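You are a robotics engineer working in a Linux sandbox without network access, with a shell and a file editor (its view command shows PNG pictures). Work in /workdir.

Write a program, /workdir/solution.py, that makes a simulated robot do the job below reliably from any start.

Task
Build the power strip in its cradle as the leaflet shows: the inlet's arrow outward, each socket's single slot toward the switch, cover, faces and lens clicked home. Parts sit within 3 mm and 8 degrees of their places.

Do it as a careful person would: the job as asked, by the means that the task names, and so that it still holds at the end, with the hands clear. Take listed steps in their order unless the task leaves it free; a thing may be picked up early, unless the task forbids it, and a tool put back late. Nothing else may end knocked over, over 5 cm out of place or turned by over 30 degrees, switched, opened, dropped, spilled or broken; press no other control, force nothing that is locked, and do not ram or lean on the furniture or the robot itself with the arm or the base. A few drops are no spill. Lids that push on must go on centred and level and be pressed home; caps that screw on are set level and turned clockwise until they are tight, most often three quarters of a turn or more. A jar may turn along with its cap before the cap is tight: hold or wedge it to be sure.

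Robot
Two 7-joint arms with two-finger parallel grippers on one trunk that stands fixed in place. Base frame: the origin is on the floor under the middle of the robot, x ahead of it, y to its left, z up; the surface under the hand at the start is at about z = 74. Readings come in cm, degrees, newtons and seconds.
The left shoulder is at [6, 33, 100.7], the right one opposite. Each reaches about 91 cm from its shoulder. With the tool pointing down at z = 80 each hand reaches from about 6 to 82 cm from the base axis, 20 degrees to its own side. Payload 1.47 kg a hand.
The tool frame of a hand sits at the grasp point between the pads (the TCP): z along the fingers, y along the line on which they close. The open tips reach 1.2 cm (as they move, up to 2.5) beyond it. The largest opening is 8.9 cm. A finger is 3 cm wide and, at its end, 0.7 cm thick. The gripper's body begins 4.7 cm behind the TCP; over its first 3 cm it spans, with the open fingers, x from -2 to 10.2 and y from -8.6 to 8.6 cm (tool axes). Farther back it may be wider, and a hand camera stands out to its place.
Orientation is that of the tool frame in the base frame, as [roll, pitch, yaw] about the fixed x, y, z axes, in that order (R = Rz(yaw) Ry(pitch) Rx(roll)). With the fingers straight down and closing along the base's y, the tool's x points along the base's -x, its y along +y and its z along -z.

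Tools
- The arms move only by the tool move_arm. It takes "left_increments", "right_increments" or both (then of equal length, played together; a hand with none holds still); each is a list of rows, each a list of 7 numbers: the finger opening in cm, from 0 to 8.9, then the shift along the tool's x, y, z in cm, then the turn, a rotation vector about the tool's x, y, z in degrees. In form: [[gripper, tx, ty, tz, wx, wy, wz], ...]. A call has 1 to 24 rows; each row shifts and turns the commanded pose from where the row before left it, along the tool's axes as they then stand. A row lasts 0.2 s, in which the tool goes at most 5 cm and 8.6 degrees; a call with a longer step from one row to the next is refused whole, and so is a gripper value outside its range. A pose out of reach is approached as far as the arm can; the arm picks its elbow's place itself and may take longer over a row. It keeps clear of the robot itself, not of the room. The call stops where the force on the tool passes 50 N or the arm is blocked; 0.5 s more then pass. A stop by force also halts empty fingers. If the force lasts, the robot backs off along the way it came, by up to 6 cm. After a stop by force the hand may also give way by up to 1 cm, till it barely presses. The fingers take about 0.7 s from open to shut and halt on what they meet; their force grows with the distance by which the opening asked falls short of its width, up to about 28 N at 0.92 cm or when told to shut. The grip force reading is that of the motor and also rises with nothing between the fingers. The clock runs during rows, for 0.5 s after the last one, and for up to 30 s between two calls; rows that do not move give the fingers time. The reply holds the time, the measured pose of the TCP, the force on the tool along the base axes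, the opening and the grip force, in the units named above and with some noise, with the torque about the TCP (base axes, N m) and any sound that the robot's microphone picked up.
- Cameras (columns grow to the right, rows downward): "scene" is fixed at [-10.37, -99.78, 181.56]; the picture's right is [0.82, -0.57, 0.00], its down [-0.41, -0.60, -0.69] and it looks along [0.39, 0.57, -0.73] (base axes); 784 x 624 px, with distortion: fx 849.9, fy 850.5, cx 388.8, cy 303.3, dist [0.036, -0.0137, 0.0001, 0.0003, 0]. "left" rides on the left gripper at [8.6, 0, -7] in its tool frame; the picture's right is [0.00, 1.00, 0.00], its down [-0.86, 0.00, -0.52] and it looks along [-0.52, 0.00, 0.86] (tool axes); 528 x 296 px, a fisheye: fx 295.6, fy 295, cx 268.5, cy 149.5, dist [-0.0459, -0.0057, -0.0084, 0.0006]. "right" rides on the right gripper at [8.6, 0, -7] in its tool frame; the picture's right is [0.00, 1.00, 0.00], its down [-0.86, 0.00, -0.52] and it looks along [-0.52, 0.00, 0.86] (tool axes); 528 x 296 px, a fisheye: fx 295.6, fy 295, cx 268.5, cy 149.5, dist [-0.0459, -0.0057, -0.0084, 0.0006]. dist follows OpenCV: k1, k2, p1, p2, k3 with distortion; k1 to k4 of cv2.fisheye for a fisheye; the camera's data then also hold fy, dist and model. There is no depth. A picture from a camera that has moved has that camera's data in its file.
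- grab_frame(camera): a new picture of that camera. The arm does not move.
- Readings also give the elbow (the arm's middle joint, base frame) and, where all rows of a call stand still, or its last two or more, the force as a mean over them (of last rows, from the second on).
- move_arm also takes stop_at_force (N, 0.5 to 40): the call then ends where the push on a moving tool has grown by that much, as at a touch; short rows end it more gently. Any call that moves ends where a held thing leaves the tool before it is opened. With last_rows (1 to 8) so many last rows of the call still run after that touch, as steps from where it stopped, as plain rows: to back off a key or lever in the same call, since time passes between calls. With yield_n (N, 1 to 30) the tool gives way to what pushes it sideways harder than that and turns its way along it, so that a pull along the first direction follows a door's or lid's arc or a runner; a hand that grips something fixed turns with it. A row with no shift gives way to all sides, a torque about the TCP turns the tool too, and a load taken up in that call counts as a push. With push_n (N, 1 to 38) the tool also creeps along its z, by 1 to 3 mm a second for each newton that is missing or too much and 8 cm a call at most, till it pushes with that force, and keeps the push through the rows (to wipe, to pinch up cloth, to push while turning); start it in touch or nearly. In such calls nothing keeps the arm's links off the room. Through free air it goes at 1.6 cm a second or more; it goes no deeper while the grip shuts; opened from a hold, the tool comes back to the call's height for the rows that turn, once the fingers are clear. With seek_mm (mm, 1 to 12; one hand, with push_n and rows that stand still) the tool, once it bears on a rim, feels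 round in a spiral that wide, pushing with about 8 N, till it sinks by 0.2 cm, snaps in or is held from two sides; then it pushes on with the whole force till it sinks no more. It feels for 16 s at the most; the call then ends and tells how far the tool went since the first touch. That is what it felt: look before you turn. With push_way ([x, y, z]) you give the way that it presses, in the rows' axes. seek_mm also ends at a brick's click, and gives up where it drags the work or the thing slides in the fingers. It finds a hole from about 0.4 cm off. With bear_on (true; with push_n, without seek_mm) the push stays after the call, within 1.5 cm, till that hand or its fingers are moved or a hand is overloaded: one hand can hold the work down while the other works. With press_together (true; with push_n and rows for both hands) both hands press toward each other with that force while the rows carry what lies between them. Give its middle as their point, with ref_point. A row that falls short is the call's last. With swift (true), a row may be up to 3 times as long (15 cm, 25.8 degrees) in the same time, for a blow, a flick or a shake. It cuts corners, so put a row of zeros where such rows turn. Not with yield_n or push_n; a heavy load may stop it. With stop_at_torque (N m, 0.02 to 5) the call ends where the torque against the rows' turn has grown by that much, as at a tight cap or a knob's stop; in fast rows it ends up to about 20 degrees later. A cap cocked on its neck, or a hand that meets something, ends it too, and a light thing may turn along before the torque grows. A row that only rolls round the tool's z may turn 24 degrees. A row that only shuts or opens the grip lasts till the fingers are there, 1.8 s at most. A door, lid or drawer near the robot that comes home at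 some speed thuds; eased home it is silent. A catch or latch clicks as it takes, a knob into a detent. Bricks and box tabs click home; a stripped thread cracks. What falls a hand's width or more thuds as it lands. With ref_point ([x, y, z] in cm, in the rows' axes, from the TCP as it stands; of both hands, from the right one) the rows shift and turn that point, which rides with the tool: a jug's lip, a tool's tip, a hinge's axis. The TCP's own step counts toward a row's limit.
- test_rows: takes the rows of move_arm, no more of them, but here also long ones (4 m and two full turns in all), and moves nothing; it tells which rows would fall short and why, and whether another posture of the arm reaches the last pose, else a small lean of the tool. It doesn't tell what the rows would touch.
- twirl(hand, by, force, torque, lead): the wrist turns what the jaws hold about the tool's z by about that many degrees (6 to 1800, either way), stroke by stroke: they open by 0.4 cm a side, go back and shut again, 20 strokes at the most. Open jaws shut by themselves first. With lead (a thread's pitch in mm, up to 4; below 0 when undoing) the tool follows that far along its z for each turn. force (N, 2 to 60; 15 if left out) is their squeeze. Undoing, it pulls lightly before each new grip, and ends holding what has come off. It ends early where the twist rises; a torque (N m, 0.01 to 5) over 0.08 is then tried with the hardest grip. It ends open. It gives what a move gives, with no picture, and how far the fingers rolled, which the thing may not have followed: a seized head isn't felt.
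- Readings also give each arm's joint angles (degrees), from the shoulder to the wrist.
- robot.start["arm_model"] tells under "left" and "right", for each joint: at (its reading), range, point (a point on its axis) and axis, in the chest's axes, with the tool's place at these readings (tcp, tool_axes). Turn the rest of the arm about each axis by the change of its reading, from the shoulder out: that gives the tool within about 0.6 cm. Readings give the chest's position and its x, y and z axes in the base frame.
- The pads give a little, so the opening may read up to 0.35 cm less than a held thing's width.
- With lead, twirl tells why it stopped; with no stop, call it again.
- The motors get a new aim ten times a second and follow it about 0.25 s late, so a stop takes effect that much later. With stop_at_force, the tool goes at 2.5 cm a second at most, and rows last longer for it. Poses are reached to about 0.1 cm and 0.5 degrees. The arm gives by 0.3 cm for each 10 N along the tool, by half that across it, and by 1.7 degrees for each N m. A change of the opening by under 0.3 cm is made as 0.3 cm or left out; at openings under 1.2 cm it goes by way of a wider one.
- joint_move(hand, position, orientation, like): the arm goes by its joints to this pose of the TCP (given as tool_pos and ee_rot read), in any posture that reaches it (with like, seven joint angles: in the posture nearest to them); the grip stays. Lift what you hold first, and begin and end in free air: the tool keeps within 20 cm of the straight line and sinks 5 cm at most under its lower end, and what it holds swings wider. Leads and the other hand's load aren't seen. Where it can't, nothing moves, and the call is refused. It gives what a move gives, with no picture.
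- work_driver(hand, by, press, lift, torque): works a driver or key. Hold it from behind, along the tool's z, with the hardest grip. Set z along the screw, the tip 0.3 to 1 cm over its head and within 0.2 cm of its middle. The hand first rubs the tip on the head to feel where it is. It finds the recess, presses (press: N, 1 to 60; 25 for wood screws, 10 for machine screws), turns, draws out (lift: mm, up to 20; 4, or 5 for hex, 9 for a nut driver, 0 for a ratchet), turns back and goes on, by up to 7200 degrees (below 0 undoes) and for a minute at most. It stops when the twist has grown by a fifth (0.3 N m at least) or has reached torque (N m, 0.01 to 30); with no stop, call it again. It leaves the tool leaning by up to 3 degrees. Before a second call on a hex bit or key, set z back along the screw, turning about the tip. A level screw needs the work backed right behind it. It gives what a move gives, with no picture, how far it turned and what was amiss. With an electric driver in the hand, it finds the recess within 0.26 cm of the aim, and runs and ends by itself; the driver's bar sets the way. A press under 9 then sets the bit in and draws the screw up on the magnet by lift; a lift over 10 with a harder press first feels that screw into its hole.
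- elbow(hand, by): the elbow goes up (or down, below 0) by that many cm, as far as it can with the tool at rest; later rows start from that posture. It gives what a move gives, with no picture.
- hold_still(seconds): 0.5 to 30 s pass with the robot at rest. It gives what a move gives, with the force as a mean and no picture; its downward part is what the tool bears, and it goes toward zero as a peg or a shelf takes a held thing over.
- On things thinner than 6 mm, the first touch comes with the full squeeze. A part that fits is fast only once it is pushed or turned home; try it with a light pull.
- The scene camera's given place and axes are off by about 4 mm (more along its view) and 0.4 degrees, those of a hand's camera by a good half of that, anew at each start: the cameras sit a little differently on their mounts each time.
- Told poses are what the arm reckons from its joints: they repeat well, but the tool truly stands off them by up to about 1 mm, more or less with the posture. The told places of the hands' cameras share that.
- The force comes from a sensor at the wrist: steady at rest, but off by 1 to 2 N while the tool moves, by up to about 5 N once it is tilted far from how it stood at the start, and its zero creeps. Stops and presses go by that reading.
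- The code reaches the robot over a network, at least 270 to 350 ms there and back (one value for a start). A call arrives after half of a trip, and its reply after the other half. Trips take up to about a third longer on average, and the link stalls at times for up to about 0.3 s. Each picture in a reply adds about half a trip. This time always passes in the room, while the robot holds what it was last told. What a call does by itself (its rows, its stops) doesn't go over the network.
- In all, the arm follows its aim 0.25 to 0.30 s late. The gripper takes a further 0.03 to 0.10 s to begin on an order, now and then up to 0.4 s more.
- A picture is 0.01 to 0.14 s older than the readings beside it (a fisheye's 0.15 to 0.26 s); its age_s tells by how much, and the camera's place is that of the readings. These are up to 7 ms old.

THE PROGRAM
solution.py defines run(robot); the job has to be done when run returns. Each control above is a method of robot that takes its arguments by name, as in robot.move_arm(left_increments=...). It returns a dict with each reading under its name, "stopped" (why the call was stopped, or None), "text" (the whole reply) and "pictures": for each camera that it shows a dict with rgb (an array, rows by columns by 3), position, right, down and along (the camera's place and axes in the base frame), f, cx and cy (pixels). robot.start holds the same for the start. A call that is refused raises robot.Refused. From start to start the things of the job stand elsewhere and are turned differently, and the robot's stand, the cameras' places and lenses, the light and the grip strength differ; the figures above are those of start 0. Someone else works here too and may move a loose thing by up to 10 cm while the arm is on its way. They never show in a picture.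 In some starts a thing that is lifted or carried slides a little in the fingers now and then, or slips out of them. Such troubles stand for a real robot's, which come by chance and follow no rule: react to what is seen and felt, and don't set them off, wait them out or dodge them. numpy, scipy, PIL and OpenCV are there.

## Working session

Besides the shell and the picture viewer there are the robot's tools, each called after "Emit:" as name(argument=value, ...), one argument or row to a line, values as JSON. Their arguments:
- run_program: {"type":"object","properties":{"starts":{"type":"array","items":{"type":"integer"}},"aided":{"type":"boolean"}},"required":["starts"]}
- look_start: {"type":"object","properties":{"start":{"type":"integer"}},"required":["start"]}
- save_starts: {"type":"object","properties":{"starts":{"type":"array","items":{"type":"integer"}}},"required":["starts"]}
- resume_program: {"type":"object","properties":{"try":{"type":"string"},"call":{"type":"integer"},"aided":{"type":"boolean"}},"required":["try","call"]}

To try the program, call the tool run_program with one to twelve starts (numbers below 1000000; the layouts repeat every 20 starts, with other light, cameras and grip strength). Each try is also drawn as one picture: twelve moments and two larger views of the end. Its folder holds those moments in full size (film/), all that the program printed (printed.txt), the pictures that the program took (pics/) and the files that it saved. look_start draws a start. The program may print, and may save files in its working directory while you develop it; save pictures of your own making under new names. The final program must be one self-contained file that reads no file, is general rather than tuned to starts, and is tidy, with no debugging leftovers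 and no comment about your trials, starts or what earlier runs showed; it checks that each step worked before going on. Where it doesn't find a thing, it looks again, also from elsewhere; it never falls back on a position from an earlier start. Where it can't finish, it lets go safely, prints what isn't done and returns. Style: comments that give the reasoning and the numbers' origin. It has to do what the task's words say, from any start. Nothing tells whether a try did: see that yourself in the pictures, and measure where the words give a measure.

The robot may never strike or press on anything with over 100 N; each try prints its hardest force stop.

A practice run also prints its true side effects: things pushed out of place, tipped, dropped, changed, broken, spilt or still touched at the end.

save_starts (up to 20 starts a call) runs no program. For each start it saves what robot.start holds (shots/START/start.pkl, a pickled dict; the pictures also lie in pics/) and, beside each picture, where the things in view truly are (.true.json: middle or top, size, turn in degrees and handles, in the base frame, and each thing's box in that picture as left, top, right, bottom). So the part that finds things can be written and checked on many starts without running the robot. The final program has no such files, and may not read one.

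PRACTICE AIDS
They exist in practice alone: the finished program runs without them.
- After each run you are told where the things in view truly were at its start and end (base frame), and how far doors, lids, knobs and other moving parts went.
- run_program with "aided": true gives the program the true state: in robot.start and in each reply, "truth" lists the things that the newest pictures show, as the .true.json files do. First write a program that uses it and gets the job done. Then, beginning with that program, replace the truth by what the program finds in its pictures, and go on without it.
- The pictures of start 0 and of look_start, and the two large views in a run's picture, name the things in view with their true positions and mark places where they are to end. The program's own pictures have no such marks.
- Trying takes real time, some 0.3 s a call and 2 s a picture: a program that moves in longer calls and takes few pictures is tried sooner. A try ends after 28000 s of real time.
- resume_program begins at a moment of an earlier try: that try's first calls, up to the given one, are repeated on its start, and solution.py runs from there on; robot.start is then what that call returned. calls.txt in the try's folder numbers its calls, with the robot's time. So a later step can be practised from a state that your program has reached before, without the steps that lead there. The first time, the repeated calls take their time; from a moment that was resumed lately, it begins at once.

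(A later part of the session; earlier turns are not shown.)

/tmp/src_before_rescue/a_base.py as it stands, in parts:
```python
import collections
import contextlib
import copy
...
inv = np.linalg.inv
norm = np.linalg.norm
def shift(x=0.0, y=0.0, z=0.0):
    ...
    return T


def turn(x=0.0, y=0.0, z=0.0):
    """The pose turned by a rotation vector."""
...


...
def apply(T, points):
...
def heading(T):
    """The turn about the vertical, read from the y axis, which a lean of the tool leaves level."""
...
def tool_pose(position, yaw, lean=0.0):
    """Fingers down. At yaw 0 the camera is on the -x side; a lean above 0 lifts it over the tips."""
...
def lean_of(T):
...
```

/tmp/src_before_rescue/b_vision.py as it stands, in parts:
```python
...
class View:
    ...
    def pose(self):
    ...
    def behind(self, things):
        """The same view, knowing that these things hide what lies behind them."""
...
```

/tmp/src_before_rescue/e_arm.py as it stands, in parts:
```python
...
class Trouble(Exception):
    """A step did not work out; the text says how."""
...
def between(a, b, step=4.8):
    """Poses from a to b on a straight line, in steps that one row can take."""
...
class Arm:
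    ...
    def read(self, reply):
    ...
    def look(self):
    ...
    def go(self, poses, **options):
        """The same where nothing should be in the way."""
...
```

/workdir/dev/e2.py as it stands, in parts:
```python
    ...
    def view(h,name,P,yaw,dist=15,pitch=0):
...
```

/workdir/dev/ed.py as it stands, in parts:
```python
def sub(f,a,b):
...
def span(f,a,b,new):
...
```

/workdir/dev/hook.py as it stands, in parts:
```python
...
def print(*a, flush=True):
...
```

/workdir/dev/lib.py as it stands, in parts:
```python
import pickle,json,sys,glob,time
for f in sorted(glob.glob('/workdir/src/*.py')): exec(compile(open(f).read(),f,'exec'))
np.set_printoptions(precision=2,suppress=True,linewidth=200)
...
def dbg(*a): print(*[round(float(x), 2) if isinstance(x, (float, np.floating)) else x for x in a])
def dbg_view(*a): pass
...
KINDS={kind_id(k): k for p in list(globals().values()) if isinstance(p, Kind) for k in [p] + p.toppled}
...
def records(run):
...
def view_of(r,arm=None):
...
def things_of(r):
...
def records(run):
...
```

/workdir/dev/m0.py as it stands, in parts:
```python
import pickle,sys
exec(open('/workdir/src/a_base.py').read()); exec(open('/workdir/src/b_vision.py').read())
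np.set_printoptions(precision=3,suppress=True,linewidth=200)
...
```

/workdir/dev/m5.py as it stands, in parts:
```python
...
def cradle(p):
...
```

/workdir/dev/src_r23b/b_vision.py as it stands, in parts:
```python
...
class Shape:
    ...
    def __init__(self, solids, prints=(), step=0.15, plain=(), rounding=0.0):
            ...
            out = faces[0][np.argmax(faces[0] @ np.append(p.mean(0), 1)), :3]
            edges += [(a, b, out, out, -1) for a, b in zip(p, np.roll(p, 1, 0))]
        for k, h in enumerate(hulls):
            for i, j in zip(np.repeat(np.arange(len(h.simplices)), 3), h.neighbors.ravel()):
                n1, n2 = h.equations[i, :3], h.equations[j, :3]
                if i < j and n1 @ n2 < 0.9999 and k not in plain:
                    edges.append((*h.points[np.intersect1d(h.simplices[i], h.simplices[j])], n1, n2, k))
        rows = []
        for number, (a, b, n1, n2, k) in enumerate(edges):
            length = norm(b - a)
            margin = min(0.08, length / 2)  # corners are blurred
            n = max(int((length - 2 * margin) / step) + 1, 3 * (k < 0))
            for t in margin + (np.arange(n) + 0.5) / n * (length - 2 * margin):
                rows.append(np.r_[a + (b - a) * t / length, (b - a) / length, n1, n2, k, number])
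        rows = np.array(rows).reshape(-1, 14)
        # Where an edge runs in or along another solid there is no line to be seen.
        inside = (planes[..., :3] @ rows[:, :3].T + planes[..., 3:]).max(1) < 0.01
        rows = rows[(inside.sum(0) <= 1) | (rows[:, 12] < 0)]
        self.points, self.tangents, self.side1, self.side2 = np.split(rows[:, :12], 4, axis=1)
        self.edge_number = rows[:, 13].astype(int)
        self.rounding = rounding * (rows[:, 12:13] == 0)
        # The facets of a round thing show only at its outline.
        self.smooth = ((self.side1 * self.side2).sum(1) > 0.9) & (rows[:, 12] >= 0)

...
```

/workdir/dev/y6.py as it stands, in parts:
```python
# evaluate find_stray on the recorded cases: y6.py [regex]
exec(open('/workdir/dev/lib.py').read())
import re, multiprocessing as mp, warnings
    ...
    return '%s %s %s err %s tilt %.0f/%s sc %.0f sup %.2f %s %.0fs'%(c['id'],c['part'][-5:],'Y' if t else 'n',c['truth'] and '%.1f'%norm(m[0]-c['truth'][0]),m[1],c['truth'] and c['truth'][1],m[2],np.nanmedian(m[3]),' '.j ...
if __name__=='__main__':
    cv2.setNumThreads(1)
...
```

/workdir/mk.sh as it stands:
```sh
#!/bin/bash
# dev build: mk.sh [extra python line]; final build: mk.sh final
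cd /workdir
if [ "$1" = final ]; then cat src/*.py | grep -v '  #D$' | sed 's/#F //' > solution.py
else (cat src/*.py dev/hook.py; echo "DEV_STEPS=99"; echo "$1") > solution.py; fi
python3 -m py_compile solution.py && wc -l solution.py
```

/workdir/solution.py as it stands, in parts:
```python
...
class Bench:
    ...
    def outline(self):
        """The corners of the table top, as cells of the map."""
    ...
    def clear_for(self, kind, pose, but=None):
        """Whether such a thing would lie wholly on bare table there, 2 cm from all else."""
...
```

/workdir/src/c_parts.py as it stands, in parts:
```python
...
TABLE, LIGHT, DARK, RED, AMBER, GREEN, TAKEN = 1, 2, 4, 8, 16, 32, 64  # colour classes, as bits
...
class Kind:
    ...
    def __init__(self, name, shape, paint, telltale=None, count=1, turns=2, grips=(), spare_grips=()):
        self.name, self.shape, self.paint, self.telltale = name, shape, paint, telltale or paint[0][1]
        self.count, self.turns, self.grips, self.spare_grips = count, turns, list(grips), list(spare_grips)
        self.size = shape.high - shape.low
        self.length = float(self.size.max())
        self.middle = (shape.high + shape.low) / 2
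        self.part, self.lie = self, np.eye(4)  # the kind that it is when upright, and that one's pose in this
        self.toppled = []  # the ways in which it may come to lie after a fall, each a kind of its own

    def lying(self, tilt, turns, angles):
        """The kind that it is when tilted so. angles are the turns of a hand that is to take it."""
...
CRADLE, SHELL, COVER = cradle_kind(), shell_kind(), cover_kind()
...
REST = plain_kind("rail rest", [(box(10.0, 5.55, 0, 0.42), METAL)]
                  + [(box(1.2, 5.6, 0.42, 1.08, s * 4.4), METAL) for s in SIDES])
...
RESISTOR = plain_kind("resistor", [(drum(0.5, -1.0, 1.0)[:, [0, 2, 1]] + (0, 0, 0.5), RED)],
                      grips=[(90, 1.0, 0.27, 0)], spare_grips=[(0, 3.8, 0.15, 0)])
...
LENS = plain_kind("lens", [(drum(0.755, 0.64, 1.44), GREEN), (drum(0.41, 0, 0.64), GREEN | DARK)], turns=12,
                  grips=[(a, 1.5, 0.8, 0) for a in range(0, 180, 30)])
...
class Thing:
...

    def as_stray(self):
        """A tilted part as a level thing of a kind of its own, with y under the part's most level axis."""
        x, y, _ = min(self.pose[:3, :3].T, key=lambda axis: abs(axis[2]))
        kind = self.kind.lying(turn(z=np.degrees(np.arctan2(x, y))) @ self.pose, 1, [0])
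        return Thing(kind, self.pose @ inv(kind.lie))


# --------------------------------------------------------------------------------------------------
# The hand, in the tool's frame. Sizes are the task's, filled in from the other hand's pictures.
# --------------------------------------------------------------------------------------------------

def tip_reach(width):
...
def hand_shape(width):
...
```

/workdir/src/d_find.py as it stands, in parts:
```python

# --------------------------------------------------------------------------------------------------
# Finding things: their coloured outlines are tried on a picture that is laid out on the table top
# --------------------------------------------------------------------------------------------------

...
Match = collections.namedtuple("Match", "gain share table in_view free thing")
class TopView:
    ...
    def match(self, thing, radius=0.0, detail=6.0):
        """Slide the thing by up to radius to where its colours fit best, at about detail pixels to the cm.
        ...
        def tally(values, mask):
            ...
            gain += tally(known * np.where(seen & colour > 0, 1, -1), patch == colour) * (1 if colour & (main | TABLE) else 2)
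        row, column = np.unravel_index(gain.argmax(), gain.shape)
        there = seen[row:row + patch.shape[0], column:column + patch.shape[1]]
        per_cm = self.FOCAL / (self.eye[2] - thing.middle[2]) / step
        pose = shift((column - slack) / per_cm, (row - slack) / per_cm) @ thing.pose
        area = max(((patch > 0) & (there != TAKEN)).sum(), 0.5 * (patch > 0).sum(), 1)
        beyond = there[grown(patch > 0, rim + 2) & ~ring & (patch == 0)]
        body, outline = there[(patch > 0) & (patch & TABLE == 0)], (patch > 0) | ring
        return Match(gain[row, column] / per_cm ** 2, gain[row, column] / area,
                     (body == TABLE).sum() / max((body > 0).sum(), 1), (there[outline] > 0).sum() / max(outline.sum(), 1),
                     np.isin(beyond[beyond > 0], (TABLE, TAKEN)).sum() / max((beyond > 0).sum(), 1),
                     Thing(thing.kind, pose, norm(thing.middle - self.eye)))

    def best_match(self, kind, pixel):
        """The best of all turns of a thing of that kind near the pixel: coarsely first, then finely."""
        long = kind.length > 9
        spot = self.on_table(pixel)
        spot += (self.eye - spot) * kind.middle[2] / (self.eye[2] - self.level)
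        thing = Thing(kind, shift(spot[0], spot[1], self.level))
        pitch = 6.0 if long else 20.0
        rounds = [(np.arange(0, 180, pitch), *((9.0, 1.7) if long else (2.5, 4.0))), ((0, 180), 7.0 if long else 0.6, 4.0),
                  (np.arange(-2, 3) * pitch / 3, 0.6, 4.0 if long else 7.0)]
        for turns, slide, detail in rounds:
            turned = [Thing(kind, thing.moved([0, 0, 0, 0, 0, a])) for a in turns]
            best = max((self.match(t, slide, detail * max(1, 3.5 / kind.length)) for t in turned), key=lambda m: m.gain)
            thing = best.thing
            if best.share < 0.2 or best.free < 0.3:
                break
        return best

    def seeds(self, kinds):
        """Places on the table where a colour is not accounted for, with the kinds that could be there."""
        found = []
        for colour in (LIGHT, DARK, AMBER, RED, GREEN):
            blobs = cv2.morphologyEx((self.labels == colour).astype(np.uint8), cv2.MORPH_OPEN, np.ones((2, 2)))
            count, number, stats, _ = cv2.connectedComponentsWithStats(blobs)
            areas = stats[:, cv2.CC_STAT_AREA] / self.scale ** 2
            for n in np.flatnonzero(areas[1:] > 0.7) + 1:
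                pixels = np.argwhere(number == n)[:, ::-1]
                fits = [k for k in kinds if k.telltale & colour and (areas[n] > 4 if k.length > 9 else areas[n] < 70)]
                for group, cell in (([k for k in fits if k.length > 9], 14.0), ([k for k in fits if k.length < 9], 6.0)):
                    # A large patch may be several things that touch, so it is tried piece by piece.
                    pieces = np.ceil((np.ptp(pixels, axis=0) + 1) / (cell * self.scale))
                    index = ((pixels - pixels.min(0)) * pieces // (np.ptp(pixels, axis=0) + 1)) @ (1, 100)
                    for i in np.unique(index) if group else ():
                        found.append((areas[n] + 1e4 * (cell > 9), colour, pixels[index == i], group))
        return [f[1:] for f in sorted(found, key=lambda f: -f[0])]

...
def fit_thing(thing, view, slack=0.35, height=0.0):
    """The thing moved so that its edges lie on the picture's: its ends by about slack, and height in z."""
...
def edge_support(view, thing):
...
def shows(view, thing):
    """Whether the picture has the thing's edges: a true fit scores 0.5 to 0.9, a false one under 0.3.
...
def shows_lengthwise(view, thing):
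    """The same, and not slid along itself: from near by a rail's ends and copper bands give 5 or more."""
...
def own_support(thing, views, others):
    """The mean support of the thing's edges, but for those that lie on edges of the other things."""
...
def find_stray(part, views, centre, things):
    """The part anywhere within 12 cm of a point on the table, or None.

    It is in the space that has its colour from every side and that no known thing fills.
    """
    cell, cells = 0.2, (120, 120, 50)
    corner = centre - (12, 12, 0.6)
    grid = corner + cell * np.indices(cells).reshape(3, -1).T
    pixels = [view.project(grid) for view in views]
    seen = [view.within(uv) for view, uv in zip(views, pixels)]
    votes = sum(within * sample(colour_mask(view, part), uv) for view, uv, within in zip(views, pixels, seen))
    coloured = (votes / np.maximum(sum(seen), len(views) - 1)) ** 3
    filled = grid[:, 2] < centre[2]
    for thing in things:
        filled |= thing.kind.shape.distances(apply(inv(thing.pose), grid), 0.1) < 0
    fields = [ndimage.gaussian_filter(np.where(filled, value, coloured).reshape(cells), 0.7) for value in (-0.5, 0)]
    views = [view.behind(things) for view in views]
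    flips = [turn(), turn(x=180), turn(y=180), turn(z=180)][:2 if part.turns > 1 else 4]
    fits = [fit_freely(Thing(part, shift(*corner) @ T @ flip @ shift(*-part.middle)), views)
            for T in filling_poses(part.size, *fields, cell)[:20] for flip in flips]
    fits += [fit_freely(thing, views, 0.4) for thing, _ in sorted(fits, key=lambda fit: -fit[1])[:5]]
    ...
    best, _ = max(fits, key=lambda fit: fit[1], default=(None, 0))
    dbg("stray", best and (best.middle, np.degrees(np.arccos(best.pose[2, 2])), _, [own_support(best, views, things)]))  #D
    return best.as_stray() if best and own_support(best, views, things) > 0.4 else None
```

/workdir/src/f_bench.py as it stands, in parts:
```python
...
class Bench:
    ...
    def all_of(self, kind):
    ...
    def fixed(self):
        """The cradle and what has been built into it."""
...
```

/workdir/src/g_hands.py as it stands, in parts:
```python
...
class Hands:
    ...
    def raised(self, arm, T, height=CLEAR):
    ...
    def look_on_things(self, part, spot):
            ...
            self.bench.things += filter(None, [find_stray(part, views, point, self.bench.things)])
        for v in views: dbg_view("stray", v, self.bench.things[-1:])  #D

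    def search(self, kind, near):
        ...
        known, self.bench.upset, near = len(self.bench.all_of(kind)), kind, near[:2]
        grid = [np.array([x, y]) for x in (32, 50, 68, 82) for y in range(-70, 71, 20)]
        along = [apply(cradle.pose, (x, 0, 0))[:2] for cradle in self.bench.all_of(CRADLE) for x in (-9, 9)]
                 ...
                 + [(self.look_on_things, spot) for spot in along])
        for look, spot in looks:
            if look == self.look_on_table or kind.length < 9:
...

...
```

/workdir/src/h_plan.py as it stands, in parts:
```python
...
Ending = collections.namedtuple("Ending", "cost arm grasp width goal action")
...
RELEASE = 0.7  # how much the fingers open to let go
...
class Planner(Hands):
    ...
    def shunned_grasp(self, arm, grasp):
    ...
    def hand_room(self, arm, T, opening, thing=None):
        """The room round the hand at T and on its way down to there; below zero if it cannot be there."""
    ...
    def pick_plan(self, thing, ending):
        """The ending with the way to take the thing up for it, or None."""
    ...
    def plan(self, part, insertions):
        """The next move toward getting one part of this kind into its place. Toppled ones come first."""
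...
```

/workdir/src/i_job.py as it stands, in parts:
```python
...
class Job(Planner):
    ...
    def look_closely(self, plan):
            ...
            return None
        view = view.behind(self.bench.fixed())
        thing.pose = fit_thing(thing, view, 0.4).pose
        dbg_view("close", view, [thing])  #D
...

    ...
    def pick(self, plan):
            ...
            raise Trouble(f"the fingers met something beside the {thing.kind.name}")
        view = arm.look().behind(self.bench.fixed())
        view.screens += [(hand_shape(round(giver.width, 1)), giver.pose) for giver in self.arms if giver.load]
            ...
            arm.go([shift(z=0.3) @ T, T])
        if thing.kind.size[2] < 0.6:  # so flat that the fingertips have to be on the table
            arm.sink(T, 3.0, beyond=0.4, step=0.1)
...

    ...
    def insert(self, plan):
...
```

```bash
cd /workdir && cat > /tmp/e5.py <<'EOF'
exec(open('/workdir/dev/ed.py').read())
sub('d_find.py', "    return best.as_stray() if best and own_support(best, views, things) > 0.4 else None", "    # A part that is there scores 0.45 to 0.8, a chance fit on the rails and blocks up to 0.4.\n    return best.as_stray() if best and own_support(best, views, things) > 0.44 else None")
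span('c_parts.py', "    def as_stray(self):", "\n\n# ------", '''    def as_stray(self):
        """A tilted part as a level thing of a kind of its own, with y the best way to close on it."""
        part, axes = self.kind, self.pose[:3, :3].T
        if part in (RESISTOR, LENS):  # square to the axis of what is round
            x, y, _ = np.cross(axes[1 if part is RESISTOR else 2], (0, 0, 1))
        else:
            x, y, _ = min(axes, key=lambda axis: abs(axis[2]))
        kind = part.lying(turn(z=np.degrees(np.arctan2(x, y))) @ self.pose, 1, [0])
        kind.spare_grips *= part is not RESISTOR  # its leads stand out at the ends
        return Thing(kind, self.pose @ inv(kind.lie))
''')
span('g_hands.py', "        grid = [np.array([x, y]) for x in (32", "        for look, spot in looks", '''        grid = sorted(itertools.product((32, 50, 68, 82), range(-70, 71, 20)), key=lambda spot: norm(spot - near))
        looks = [(self.look_on_table, spot) for spot in [near, near - (8, 0), near + (8, 0), *grid]]
        looks.insert(7, (self.look_on_things, near))
        looks += [(self.look_on_things, apply(cradle.pose, (x, 0, 0))[:2]) for cradle in self.bench.all_of(CRADLE) for x in (-9, 9)]
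''')
sub('g_hands.py', 'dbg_view("stray", v, self.bench.things[-1:])', 'dbg_view("stray", v, self.bench.things)')
sub('i_job.py', "        view = view.behind(self.bench.fixed())\n        thing.pose = fit_thing(thing, view, 0.4).pose", "        view = view.behind(t for t in self.bench.things if t is not thing)\n        thing.pose = fit_thing(thing, view, 0.4).pose")
span('i_job.py', "        view = arm.look().behind(self.bench.fixed())", "        if thing.kind.size[2] < 0.6", '''        view = arm.look().behind(t for t in self.bench.things if t is not thing)
        view.screens += [(hand_shape(round(giver.width, 1)), giver.pose) for giver in self.arms if giver.load]
        if len(edge_support(view, thing)) > 20:  # from so low down a neighbour may hide it
            seen = fit_thing(thing, view, 0.2)
            dbg_view("bottom", view, [seen])  #D
            dbg("bottom", seen.middle - thing.middle, heading(seen.pose) - heading(thing.pose), edge_support(view, seen).mean())  #D
            if not shows(view, seen) or norm(seen.middle - thing.middle) > 0.8:
                raise Trouble(f"the {thing.kind.name} is not between the fingers")
            thing.pose = seen.pose
        T = thing.pose @ plan.grasp
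        if norm((arm.pose - T)[:3, 3]) > 0.2:
            arm.go(between(arm.aim, shift(z=0.3) @ T) + [T])
''')
EOF
python3 /tmp/e5.py && ./mk.sh && cat > /tmp/chk.py <<'EOF'
# replay recorded 'bottom' and 'close' views with and without the other things as screens
exec(open('/workdir/dev/lib.py').read())
import multiprocessing as mp
def one(run):
    R=records(run); out=[]; all_=[]
    for r in R:
        if r['tag']=='note': all_=things_of(r)
        if r['tag'] in('bottom','close') and r['things'][0][0] in KINDS:
            t=things_of(r)[0]; v=view_of(r); others=[u for u in all_ if norm(u.middle-t.middle)>1.0 or u.kind is REST]
            a=edge_support(v,t); w=v.behind(others); b=edge_support(w,t)
            out.append((r['tag'],t.kind.name,len(a),len(b),a.mean(),b.mean() if len(b) else 0,shows_lengthwise(v,t),shows_lengthwise(w,t),run,r['call']))
    return out
if __name__=='__main__':
    cv2.setNumThreads(1)
    with mp.Pool(2) as p: O=sum(p.map(one,[(24,s) for s in (0,2,3,8,9,10)]+[(22,30),(22,34),(22,36)]),[])
    print(len(O),'changed',sum(o[2]!=o[3] for o in O))
    for o in O:
        if o[6]!=o[7] or o[3]<25 or o[3]<.6*o[2]: print(o[:4],round(o[4],2),round(o[5],2),o[6:])
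EOF
OMP_NUM_THREADS=1 python3 /tmp/chk.py 2>&1 | sed 's/np\.//g' | tail -20
```

```text
2257 solution.py
586 changed 38
('close', 'contact block', 285, 102) 0.18 0.32 (False_, True, (24, 3), 275)
('bottom', 'toppled shutter', 89, 31) 0.32 0.72 (False_, True, (24, 8), 556)
('bottom', 'toppled shutter', 89, 32) 0.31 0.7 (False_, True, (24, 8), 562)
('bottom', 'toppled shutter', 89, 34) 0.3 0.63 (False_, True, (24, 8), 568)
('bottom', 'toppled shutter', 89, 29) 0.28 0.67 (False_, True, (24, 8), 574)
('bottom', 'toppled shutter', 89, 34) 0.3 0.65 (False_, True, (24, 8), 580)
('bottom', 'toppled shutter', 89, 34) 0.3 0.62 (False_, True, (24, 8), 586)
('bottom', 'toppled shutter', 89, 34) 0.32 0.68 (False_, True, (24, 8), 592)
('close', 'toppled shutter', 117, 55) 0.41 0.71 (True, True, (24, 10), 1047)
('close', 'toppled shutter', 116, 41) 0.44 0.79 (True, True, (24, 10), 1049)
('close', 'toppled shutter', 117, 61) 0.37 0.6 (False_, True, (24, 10), 1051)
('close', 'toppled shutter', 116, 39) 0.38 0.75 (False_, True, (24, 10), 1073)
('close', 'toppled shutter', 117, 52) 0.4 0.65 (True, True, (24, 10), 1095)
('close', 'toppled shutter', 117, 46) 0.45 0.82 (True, True, (24, 10), 1098)
('bottom', 'toppled shutter', 102, 0) 0.12 0 (False_, False, (24, 10), 1100)
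('close', 'toppled shutter', 117, 48) 0.4 0.7 (True, True, (24, 10), 1104)
('bottom', 'toppled shutter', 102, 0) 0.12 0 (False_, False, (24, 10), 1106)
```

```bash
cd /workdir && ./mk.sh final && python3 -m pyflakes solution.py 2>&1 | head; grep -nE 'dbg|DEV|traceback|#F|#D' solution.py | head; for f in src/*.py; do awk -v f=$f 'length>120 && !/  #D$/{print f":"NR": "$0}' $f; done; python3 - <<'EOF'
import ast,re,collections
s=open('/workdir/solution.py').read(); t=ast.parse(s)
names=[n.name for n in ast.walk(t) if isinstance(n,(ast.FunctionDef,ast.ClassDef))]
names+=[x.id for n in t.body if isinstance(n,ast.Assign) for y in n.targets for x in ast.walk(y) if isinstance(x,ast.Name)]
names+=[n.attr for n in ast.walk(t) if isinstance(n,ast.Attribute) and isinstance(n.ctx,ast.Store)]
print([n for n in set(names) if len(re.findall(r'\b%s\b'%n,s))<2], len(s))
EOF
```

```text
2027 solution.py
python3.13: No module named pyflakes
src/d_find.py:114:             gain += tally(known * np.where(seen & colour > 0, 1, -1), patch == colour) * (1 if colour & (main | TABLE) else 2)
src/d_find.py:123:                      (body == TABLE).sum() / max((body > 0).sum(), 1), (there[outline] > 0).sum() / max(outline.sum(), 1),
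src/d_find.py:134:         rounds = [(np.arange(0, 180, pitch), *((9.0, 1.7) if long else (2.5, 4.0))), ((0, 180), 7.0 if long else 0.6, 4.0),
src/d_find.py:154:                 for group, cell in (([k for k in fits if k.length > 9], 14.0), ([k for k in fits if k.length < 9], 6.0)):
src/d_find.py:173:                 if all(np.greater((match.share, match.in_view, match.free), (0.6, 0.92, 0.75) if long else (0.3, 0.98, 0.55))):
src/d_find.py:275:         return sum(weight * ndimage.map_coordinates(field, (x[:, None, :3] + skin * half @ back).T / cell, order=0).mean(0)
src/g_hands.py:41:             return [T] + [self.raised(arm, tool_pose(T[:3, 3] + d, heading(T), lean_of(T) * (norm(d) < 15))) for d in steps]
src/g_hands.py:177:         looks += [(self.look_on_things, apply(cradle.pose, (x, 0, 0))[:2]) for cradle in self.bench.all_of(CRADLE) for x in (-9, 9)]
src/h_plan.py:55:         for lean, arm, (n, grip), flip in itertools.product((0, 8, -8, 16, -16), self.arms, enumerate(kind.grips), (0, 180)):
src/h_plan.py:156:                 ending = Ending(cost + 3 * edgewise + self.shunned_grasp(arm, grasp), arm, grasp, width, None, "set down")
src/h_plan.py:163:         """A way to set the thing down on a free place, or None; one from which it can go on to the endings, if given."""
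src/i_job.py:21: NUDGES = 0.1 * np.array([(0, 0), (-1, 0), (1, 0), (0, 0), (0, 1), (0, -1), (-2, 0), (2, 0), (-1, 1), (-1, -1), (1, 1), (1, -1)])
src/i_job.py:252:             if self.bench.clear_for(thing.kind, goal) and self.hand_room(arm, goal @ inv(held), arm.width + RELEASE) > 1:
['run', 'edge_number'] 106852
```

```bash
cd /workdir && cat > /tmp/e6.py <<'EOF'
exec(open('/workdir/dev/ed.py').read())
import glob,re
for f in glob.glob('/workdir/src/*.py'):
    s=open(f).read(); s=s.replace('.length > 9','.long').replace('.length < 9','.small')
    s=re.sub(r'([*+] )\(((?:\w+\.)*(?:long|small))\)',r'\1\2',s); open(f,'w').write(s)
sub('c_parts.py',"        self.length = float(self.size.max())\n","        self.length = float(self.size.max())\n        self.long, self.small = self.length > 9, self.length < 9  # each thing is under 5 cm or 10 cm and more\n")
sub('b_vision.py',"        self.edge_number = rows[:, 13].astype(int)\n","")
sub('b_vision.py',"for number, (a, b, n1, n2, k) in enumerate(edges):","for a, b, n1, n2, k in edges:")
sub('b_vision.py',"n1, n2, k, number])","n1, n2, k])")
sub('b_vision.py',"reshape(-1, 14)","reshape(-1, 13)")
sub('d_find.py',"""            gain += tally(known * np.where(seen & colour > 0, 1, -1), patch == colour) * (1 if colour & (main | TABLE) else 2)
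""","""            weight = 1 if colour & (main | TABLE) else 2
            gain += weight * tally(known * np.where(seen & colour > 0, 1, -1), patch == colour)
""")
span('d_find.py',"        return Match(gain[row, column]","    def best_match",'''        return Match(gain=gain[row, column] / per_cm ** 2, share=gain[row, column] / area,
                     table=(body == TABLE).sum() / max((body > 0).sum(), 1),
                     in_view=(there[outline] > 0).sum() / max(outline.sum(), 1),
                     free=np.isin(beyond[beyond > 0], (TABLE, TAKEN)).sum() / max((beyond > 0).sum(), 1),
                     thing=Thing(thing.kind, pose, norm(thing.middle - self.eye)))

''')
sub('d_find.py',"        long = kind.long\n        spot =","        spot =")
span('d_find.py',"        pitch = 6.0 if long","        for turns, slide, detail",'''        if kind.long:  # for each round: the turns to try, the cm to slide, the pixels to the cm
            rounds = [(range(0, 180, 6), 9.0, 1.7), ((0, 180), 7.0, 4.0), (range(-4, 5, 2), 0.6, 4.0)]
        else:
            rounds = [(range(0, 180, 20), 2.5, 4.0), ((0, 180), 0.6, 4.0), (np.arange(-2, 3) * 20 / 3, 0.6, 7.0)]
''')
sub('d_find.py',"""                if all(np.greater((match.share, match.in_view, match.free), (0.6, 0.92, 0.75) if long else (0.3, 0.98, 0.55))):
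""","""                least = (0.6, 0.92, 0.75) if long else (0.3, 0.98, 0.55)
                if all(np.greater((match.share, match.in_view, match.free), least)):
""")
span('d_find.py',"        return sum(weight * ndimage.map_coordinates","    core = ",'''        return sum(weight * ndimage.map_coordinates(field, (x[:, None, :3] + skin * half @ back).T / cell, order=0)
                   for field, half, weight in layers).mean(0)

''')
sub('g_hands.py',"""            return [T] + [self.raised(arm, tool_pose(T[:3, 3] + d, heading(T), lean_of(T) * (norm(d) < 15))) for d in steps]
""","""            aside = [tool_pose(T[:3, 3] + d, heading(T), lean_of(T) * (norm(d) < 15)) for d in steps]
            return [T] + [self.raised(arm, pose) for pose in aside]
""")
sub('g_hands.py',"""        looks += [(self.look_on_things, apply(cradle.pose, (x, 0, 0))[:2]) for cradle in self.bench.all_of(CRADLE) for x in (-9, 9)]
""","""        for cradle, x in itertools.product(self.bench.all_of(CRADLE), (-9, 9)):
            looks.append((self.look_on_things, apply(cradle.pose, (x, 0, 0))[:2]))
""")
sub('h_plan.py',"""        found = []
        for lean, arm, (n, grip), flip in itertools.product((0, 8, -8, 16, -16), self.arms, enumerate(kind.grips), (0, 180)):
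""","""        found, leans = [], (0, 8, -8, 16, -16)
        for lean, arm, (n, grip), flip in itertools.product(leans, self.arms, enumerate(kind.grips), (0, 180)):
""")
sub('h_plan.py',"""                ending = Ending(cost + 3 * edgewise + self.shunned_grasp(arm, grasp), arm, grasp, width, None, "set down")
                picks += filter(None, [self.pick_plan(thing, ending)])
""","""                total = cost + 3 * edgewise + self.shunned_grasp(arm, grasp)
                picks += filter(None, [self.pick_plan(thing, Ending(total, arm, grasp, width, None, "set down"))])
""")
sub('h_plan.py','''"""A way to set the thing down on a free place, or None; one from which it can go on to the endings, if given."""''','''"""A way to set the thing down on a free place (from which it can go on to the endings), or None."""''')
sub('i_job.py',"(0, 1), (0, -1), (-2, 0), (2, 0), (-1, 1),","(0, 1), (0, -1), (-2, 0), (2, 0),\n                         (-1, 1),")
sub('i_job.py',"""            if self.bench.clear_for(thing.kind, goal) and self.hand_room(arm, goal @ inv(held), arm.width + RELEASE) > 1:
""","""            if (self.bench.clear_for(thing.kind, goal)
                    and self.hand_room(arm, goal @ inv(held), arm.width + RELEASE) > 1.0):
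""")
sub('a_base.py',"import collections\n",'''"""Build the power strip in its cradle, in the leaflet's order.

Everything is measured with the hand cameras. A survey from above finds the cradle and the parts by their
colours and edges; a touch gives the table's height, and the cradle serves to calibrate both cameras. Each
part is then looked at again from close by, taken, sighted together with the strip, lowered till it touches,
pressed home and checked. One that has been moved or has fallen is searched for and stood up again.
"""
import collections
''')
EOF
python3 /tmp/e6.py && ./mk.sh final && awk 'length>120' solution.py; grep -n '\.long\|\.small' solution.py | cut -c1-150 | head -50
```

```text
2041 solution.py
397:        self.long, self.small = self.length > 9, self.length < 9  # each thing is under 5 cm or 10 cm and more
413:                    grips=[grip(a) for a in angles], spare_grips=[grip(90)] * (90 not in angles and self.small))
693:        if kind.long:  # for each round: the turns to try, the cm to slide, the pixels to the cm
714:                fits = [k for k in kinds if k.telltale & colour and (areas[n] > 4 if k.long else areas[n] < 70)]
715:                for group, cell in (([k for k in fits if k.long], 14.0), ([k for k in fits if k.small], 6.0)):
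732:            long = group[0].long
753:    if thing.kind.small:
802:        for angle in range(0, 360 // thing.kind.turns, 180 if thing.kind.long else 90):
1136:        return inward > (1.0 if thing.kind.long else -1.2)
1156:            distance, long = norm(thing.middle - top.eye), thing.kind.long
1195:        if thing.kind.long:
1196:            self.things = [t for t in self.things if t not in clash or t.kind.long or not t.loose]
1197:        elif any(t.kind.long for t in clash):
1214:                 if k.telltale & thing.might_be.telltale and (k.long) == (thing.kind.long)]
1427:            views = [self.look_at(thing.middle, 16 + 8 * thing.kind.long, [yaw], (-10, 5, 20)) for yaw in yaws]
1433:        view = self.look_at(np.append(spot, self.bench.level), 30 + 8 * kind.long,
1457:            if look == self.look_on_table or kind.small:
1556:        spots = Bench.SPOTS[::8, ::8][self.bench.spaces()[::8, ::8] > 3.5 + kind.long]
1649:        kind, picks, small = thing.kind, [], thing.kind.small
1675:                goal = shift(*spot) @ turn(z=heading(thing.pose) + angle + swept * kind.small)
1752:        view = self.look_from(arm, self.raised(arm, old.pose @ plan.grasp, CLEAR + 5 * kind.long))
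1832:        small = thing.kind.small
```

```bash
cd /workdir && sed -i 's/(k.long) == (thing.kind.long)/k.long == thing.kind.long/' src/f_bench.py && cat dev/sl.py | head -30; OMP_NUM_THREADS=1 python3 dev/sl.py 10 2>&1 | cut -c1-150 | tail -50
```

```text
# where did the real slips happen?
import re,glob,sys,numpy as np
for d in sorted(glob.glob('/workdir/runs/*')):
    if int(d.split('/')[-1][:3])<int(sys.argv[1]): continue
    L=open(d+'/log.txt').read().split('\n')
    for i,l in enumerate(L):
        if 'TROUBLE' in l and 'slipped' in l:
            k=max(n for n in range(i) if ' held ' in L[n]); p=max(n for n in range(i) if 'PLAN' in L[n])
            v=re.findall(r'\[([-\d. ]+)\]',L[p]); a,g=np.array(v[1].split(),float),np.array(v[-1].split(),float)
            mv=[x for x in L[k:i] if x.startswith('    .')]
            at=np.array(re.search(r'\[([-\d. ]+)\]',mv[-1])[1].split(),float)
            print(d[-11:],l.split('the ')[1][:12].ljust(12),'rows',[x.split()[2] for x in mv],re.findall(r'row (\d+)',mv[-1]),'from pick %.0f to goal %.0f'%(np.linalg.norm((at-a)[:2]),np.linalg.norm((at-g)[:2])),(at-g)[:2].round())
Traceback (most recent call last):
  File "/workdir/dev/sl.py", line 5, in <module>
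    L=open(d+'/log.txt').read().split('\n')
      ~~~~^^^^^^^^^^^^^^
FileNotFoundError: [Errno 2] No such file or directory: '/workdir/runs/010_start0/log.txt'
```

```bash
cd /workdir && sed -i "s|    L=open(d+'/log.txt')|    if not glob.glob(d+'/log.txt'): continue\n    L=open(d+'/log.txt')|; s|if 'TROUBLE' in l and 'slipped' in l:|if 'TROUBLE' in l and 'slipped' in l and 'DROPPED' not in L[i-1]:|" dev/sl.py && OMP_NUM_THREADS=1 python3 dev/sl.py 2 2>&1 | cut -c1-130 | tail -50; ls runs/*/log.txt | wc -l
```

```text
/018_start8 shell slippe rows ['3'] ['3'] from pick 4 to goal 13 [-13.   3.]
019_start14 resistor sli rows ['12'] ['5'] from pick 15 to goal 15 [-3. 14.]
019_start14 cover slippe rows ['3'] ['3'] from pick 0 to goal 14 [12. -8.]
019_start15 socket face  rows ['3'] ['3'] from pick 0 to goal 41 [ -0. -41.]
/019_start8 rail slipped rows ['3'] ['3'] from pick 2 to goal 35 [-11. -33.]
020_start17 shell slippe rows ['3'] ['3'] from pick 0 to goal 13 [-13.  -2.]
021_start17 shutter slip rows ['20'] ['8'] from pick 10 to goal 30 [-5. 30.]
021_start17 toppled shut rows ['24'] ['11'] from pick 4 to goal 5 [-4. -2.]
021_start17 toppled shut rows ['15'] ['15'] from pick 7 to goal 3 [-2.  2.]
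021_start17 cover slippe rows ['3'] ['3'] from pick 2 to goal 12 [12.  1.]
021_start18 shutter slip rows ['16'] ['9'] from pick 34 to goal 30 [ 2. 30.]
021_start19 switch slipp rows ['24'] ['19'] from pick 20 to goal 6 [-2.  6.]
021_start19 shutter slip rows ['12'] ['6'] from pick 22 to goal 27 [ 2. 27.]
021_start19 shutter slip rows ['12'] ['12'] from pick 37 to goal 1 [1. 1.]
021_start25 shell slippe rows ['3'] ['3'] from pick 0 to goal 13 [-12.  -4.]
021_start25 cover slippe rows ['3'] ['3'] from pick 0 to goal 14 [14. -1.]
021_start25 socket face  rows ['22'] ['4'] from pick 4 to goal 23 [-14. -19.]
021_start28 inlet slippe rows ['24'] ['4'] from pick 9 to goal 15 [15.  3.]
021_start29 shutter slip rows ['12'] ['10'] from pick 32 to goal 7 [2. 7.]
021_start29 socket face  rows ['24'] ['11'] from pick 14 to goal 37 [  8. -36.]
022_start27 resistor sli rows ['3'] ['3'] from pick 0 to goal 26 [14. 22.]
022_start32 shutter slip rows ['18'] ['4'] from pick 8 to goal 29 [12. 27.]
022_start35 shutter slip rows ['16'] ['16'] from pick 54 to goal 0 [-0.  0.]
/023_start2 contact bloc rows ['9'] ['3'] from pick 9 to goal 19 [ 8. 18.]
/023_start6 shell slippe rows ['3'] ['3'] from pick 0 to goal 13 [-12.  -5.]
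/023_start8 contact bloc rows ['18'] ['16'] from pick 40 to goal 10 [-7.  7.]
/023_start8 toppled shut rows ['6'] ['6'] from pick 19 to goal 2 [-2.  1.]
/023_start8 shutter slip rows ['14'] ['14'] from pick 26 to goal 0 [-0. -0.]
/023_start8 socket face  rows ['14'] ['9'] from pick 30 to goal 26 [-12. -23.]
/023_start9 shell slippe rows ['3'] ['3'] from pick 0 to goal 11 [-10.  -3.]
/023_start9 contact bloc rows ['14'] ['5'] from pick 16 to goal 23 [-13.  20.]
/023_start9 toppled sock rows ['24'] ['5'] from pick 16 to goal 9 [-5. -8.]
/023_start9 socket face  rows ['23'] ['20'] from pick 21 to goal 12 [-12.   1.]
/024_start0 socket face  rows ['24'] ['24'] from pick 25 to goal 25 [-13. -21.]
/024_start0 socket face  rows ['19'] ['9'] from pick 16 to goal 37 [-13. -35.]
/024_start0 socket face  rows ['3'] ['3'] from pick 0 to goal 22 [ -2. -22.]
024_start10 toppled cont rows ['18'] ['1'] from pick 12 to goal 3 [-3.  0.]
024_start10 contact bloc rows ['22'] ['8'] from pick 26 to goal 13 [-11.   6.]
024_start10 socket face  rows ['24'] ['7'] from pick 8 to goal 27 [  9. -26.]
/024_start8 rail slipped rows ['3'] ['3'] from pick 2 to goal 38 [ -7. -37.]
/024_start9 toppled shut rows ['24'] ['24'] from pick 47 to goal 11 [ 6. 10.]
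/024_start9 socket face  rows ['16'] ['16'] from pick 34 to goal 0 [ 0. -0.]
70
```

```bash
cd /workdir && ./mk.sh 'DEV_DROP=lambda rng,step,seed: int(rng.integers(0,3)) if step in (3,4,5,19,6+seed%4,15+seed%4) else None' && sed -i 's/\[:8\])$/[:0])/' dev/hook.py && grep -c '\[:0\])' dev/hook.py && ./mk.sh 'DEV_DROP=lambda rng,step,seed: int(rng.integers(0,3)) if step in (3,4,5,19,6+seed%4,15+seed%4) else None' && OMP_NUM_THREADS=1 python3 dev/y6.py '24:4:190|24:7:163' && rm -f runs/023_*/log.pkl runs/02[0-2]_*/log.pkl
```

```text
2271 solution.py
1
2271 solution.py
24:4:190 istor Y err 0.1 tilt 55/0 sc 168 sup 0.79  8s
24:7:163 inlet Y err 0.1 tilt 13/13 sc 243 sup 0.54  28s
```

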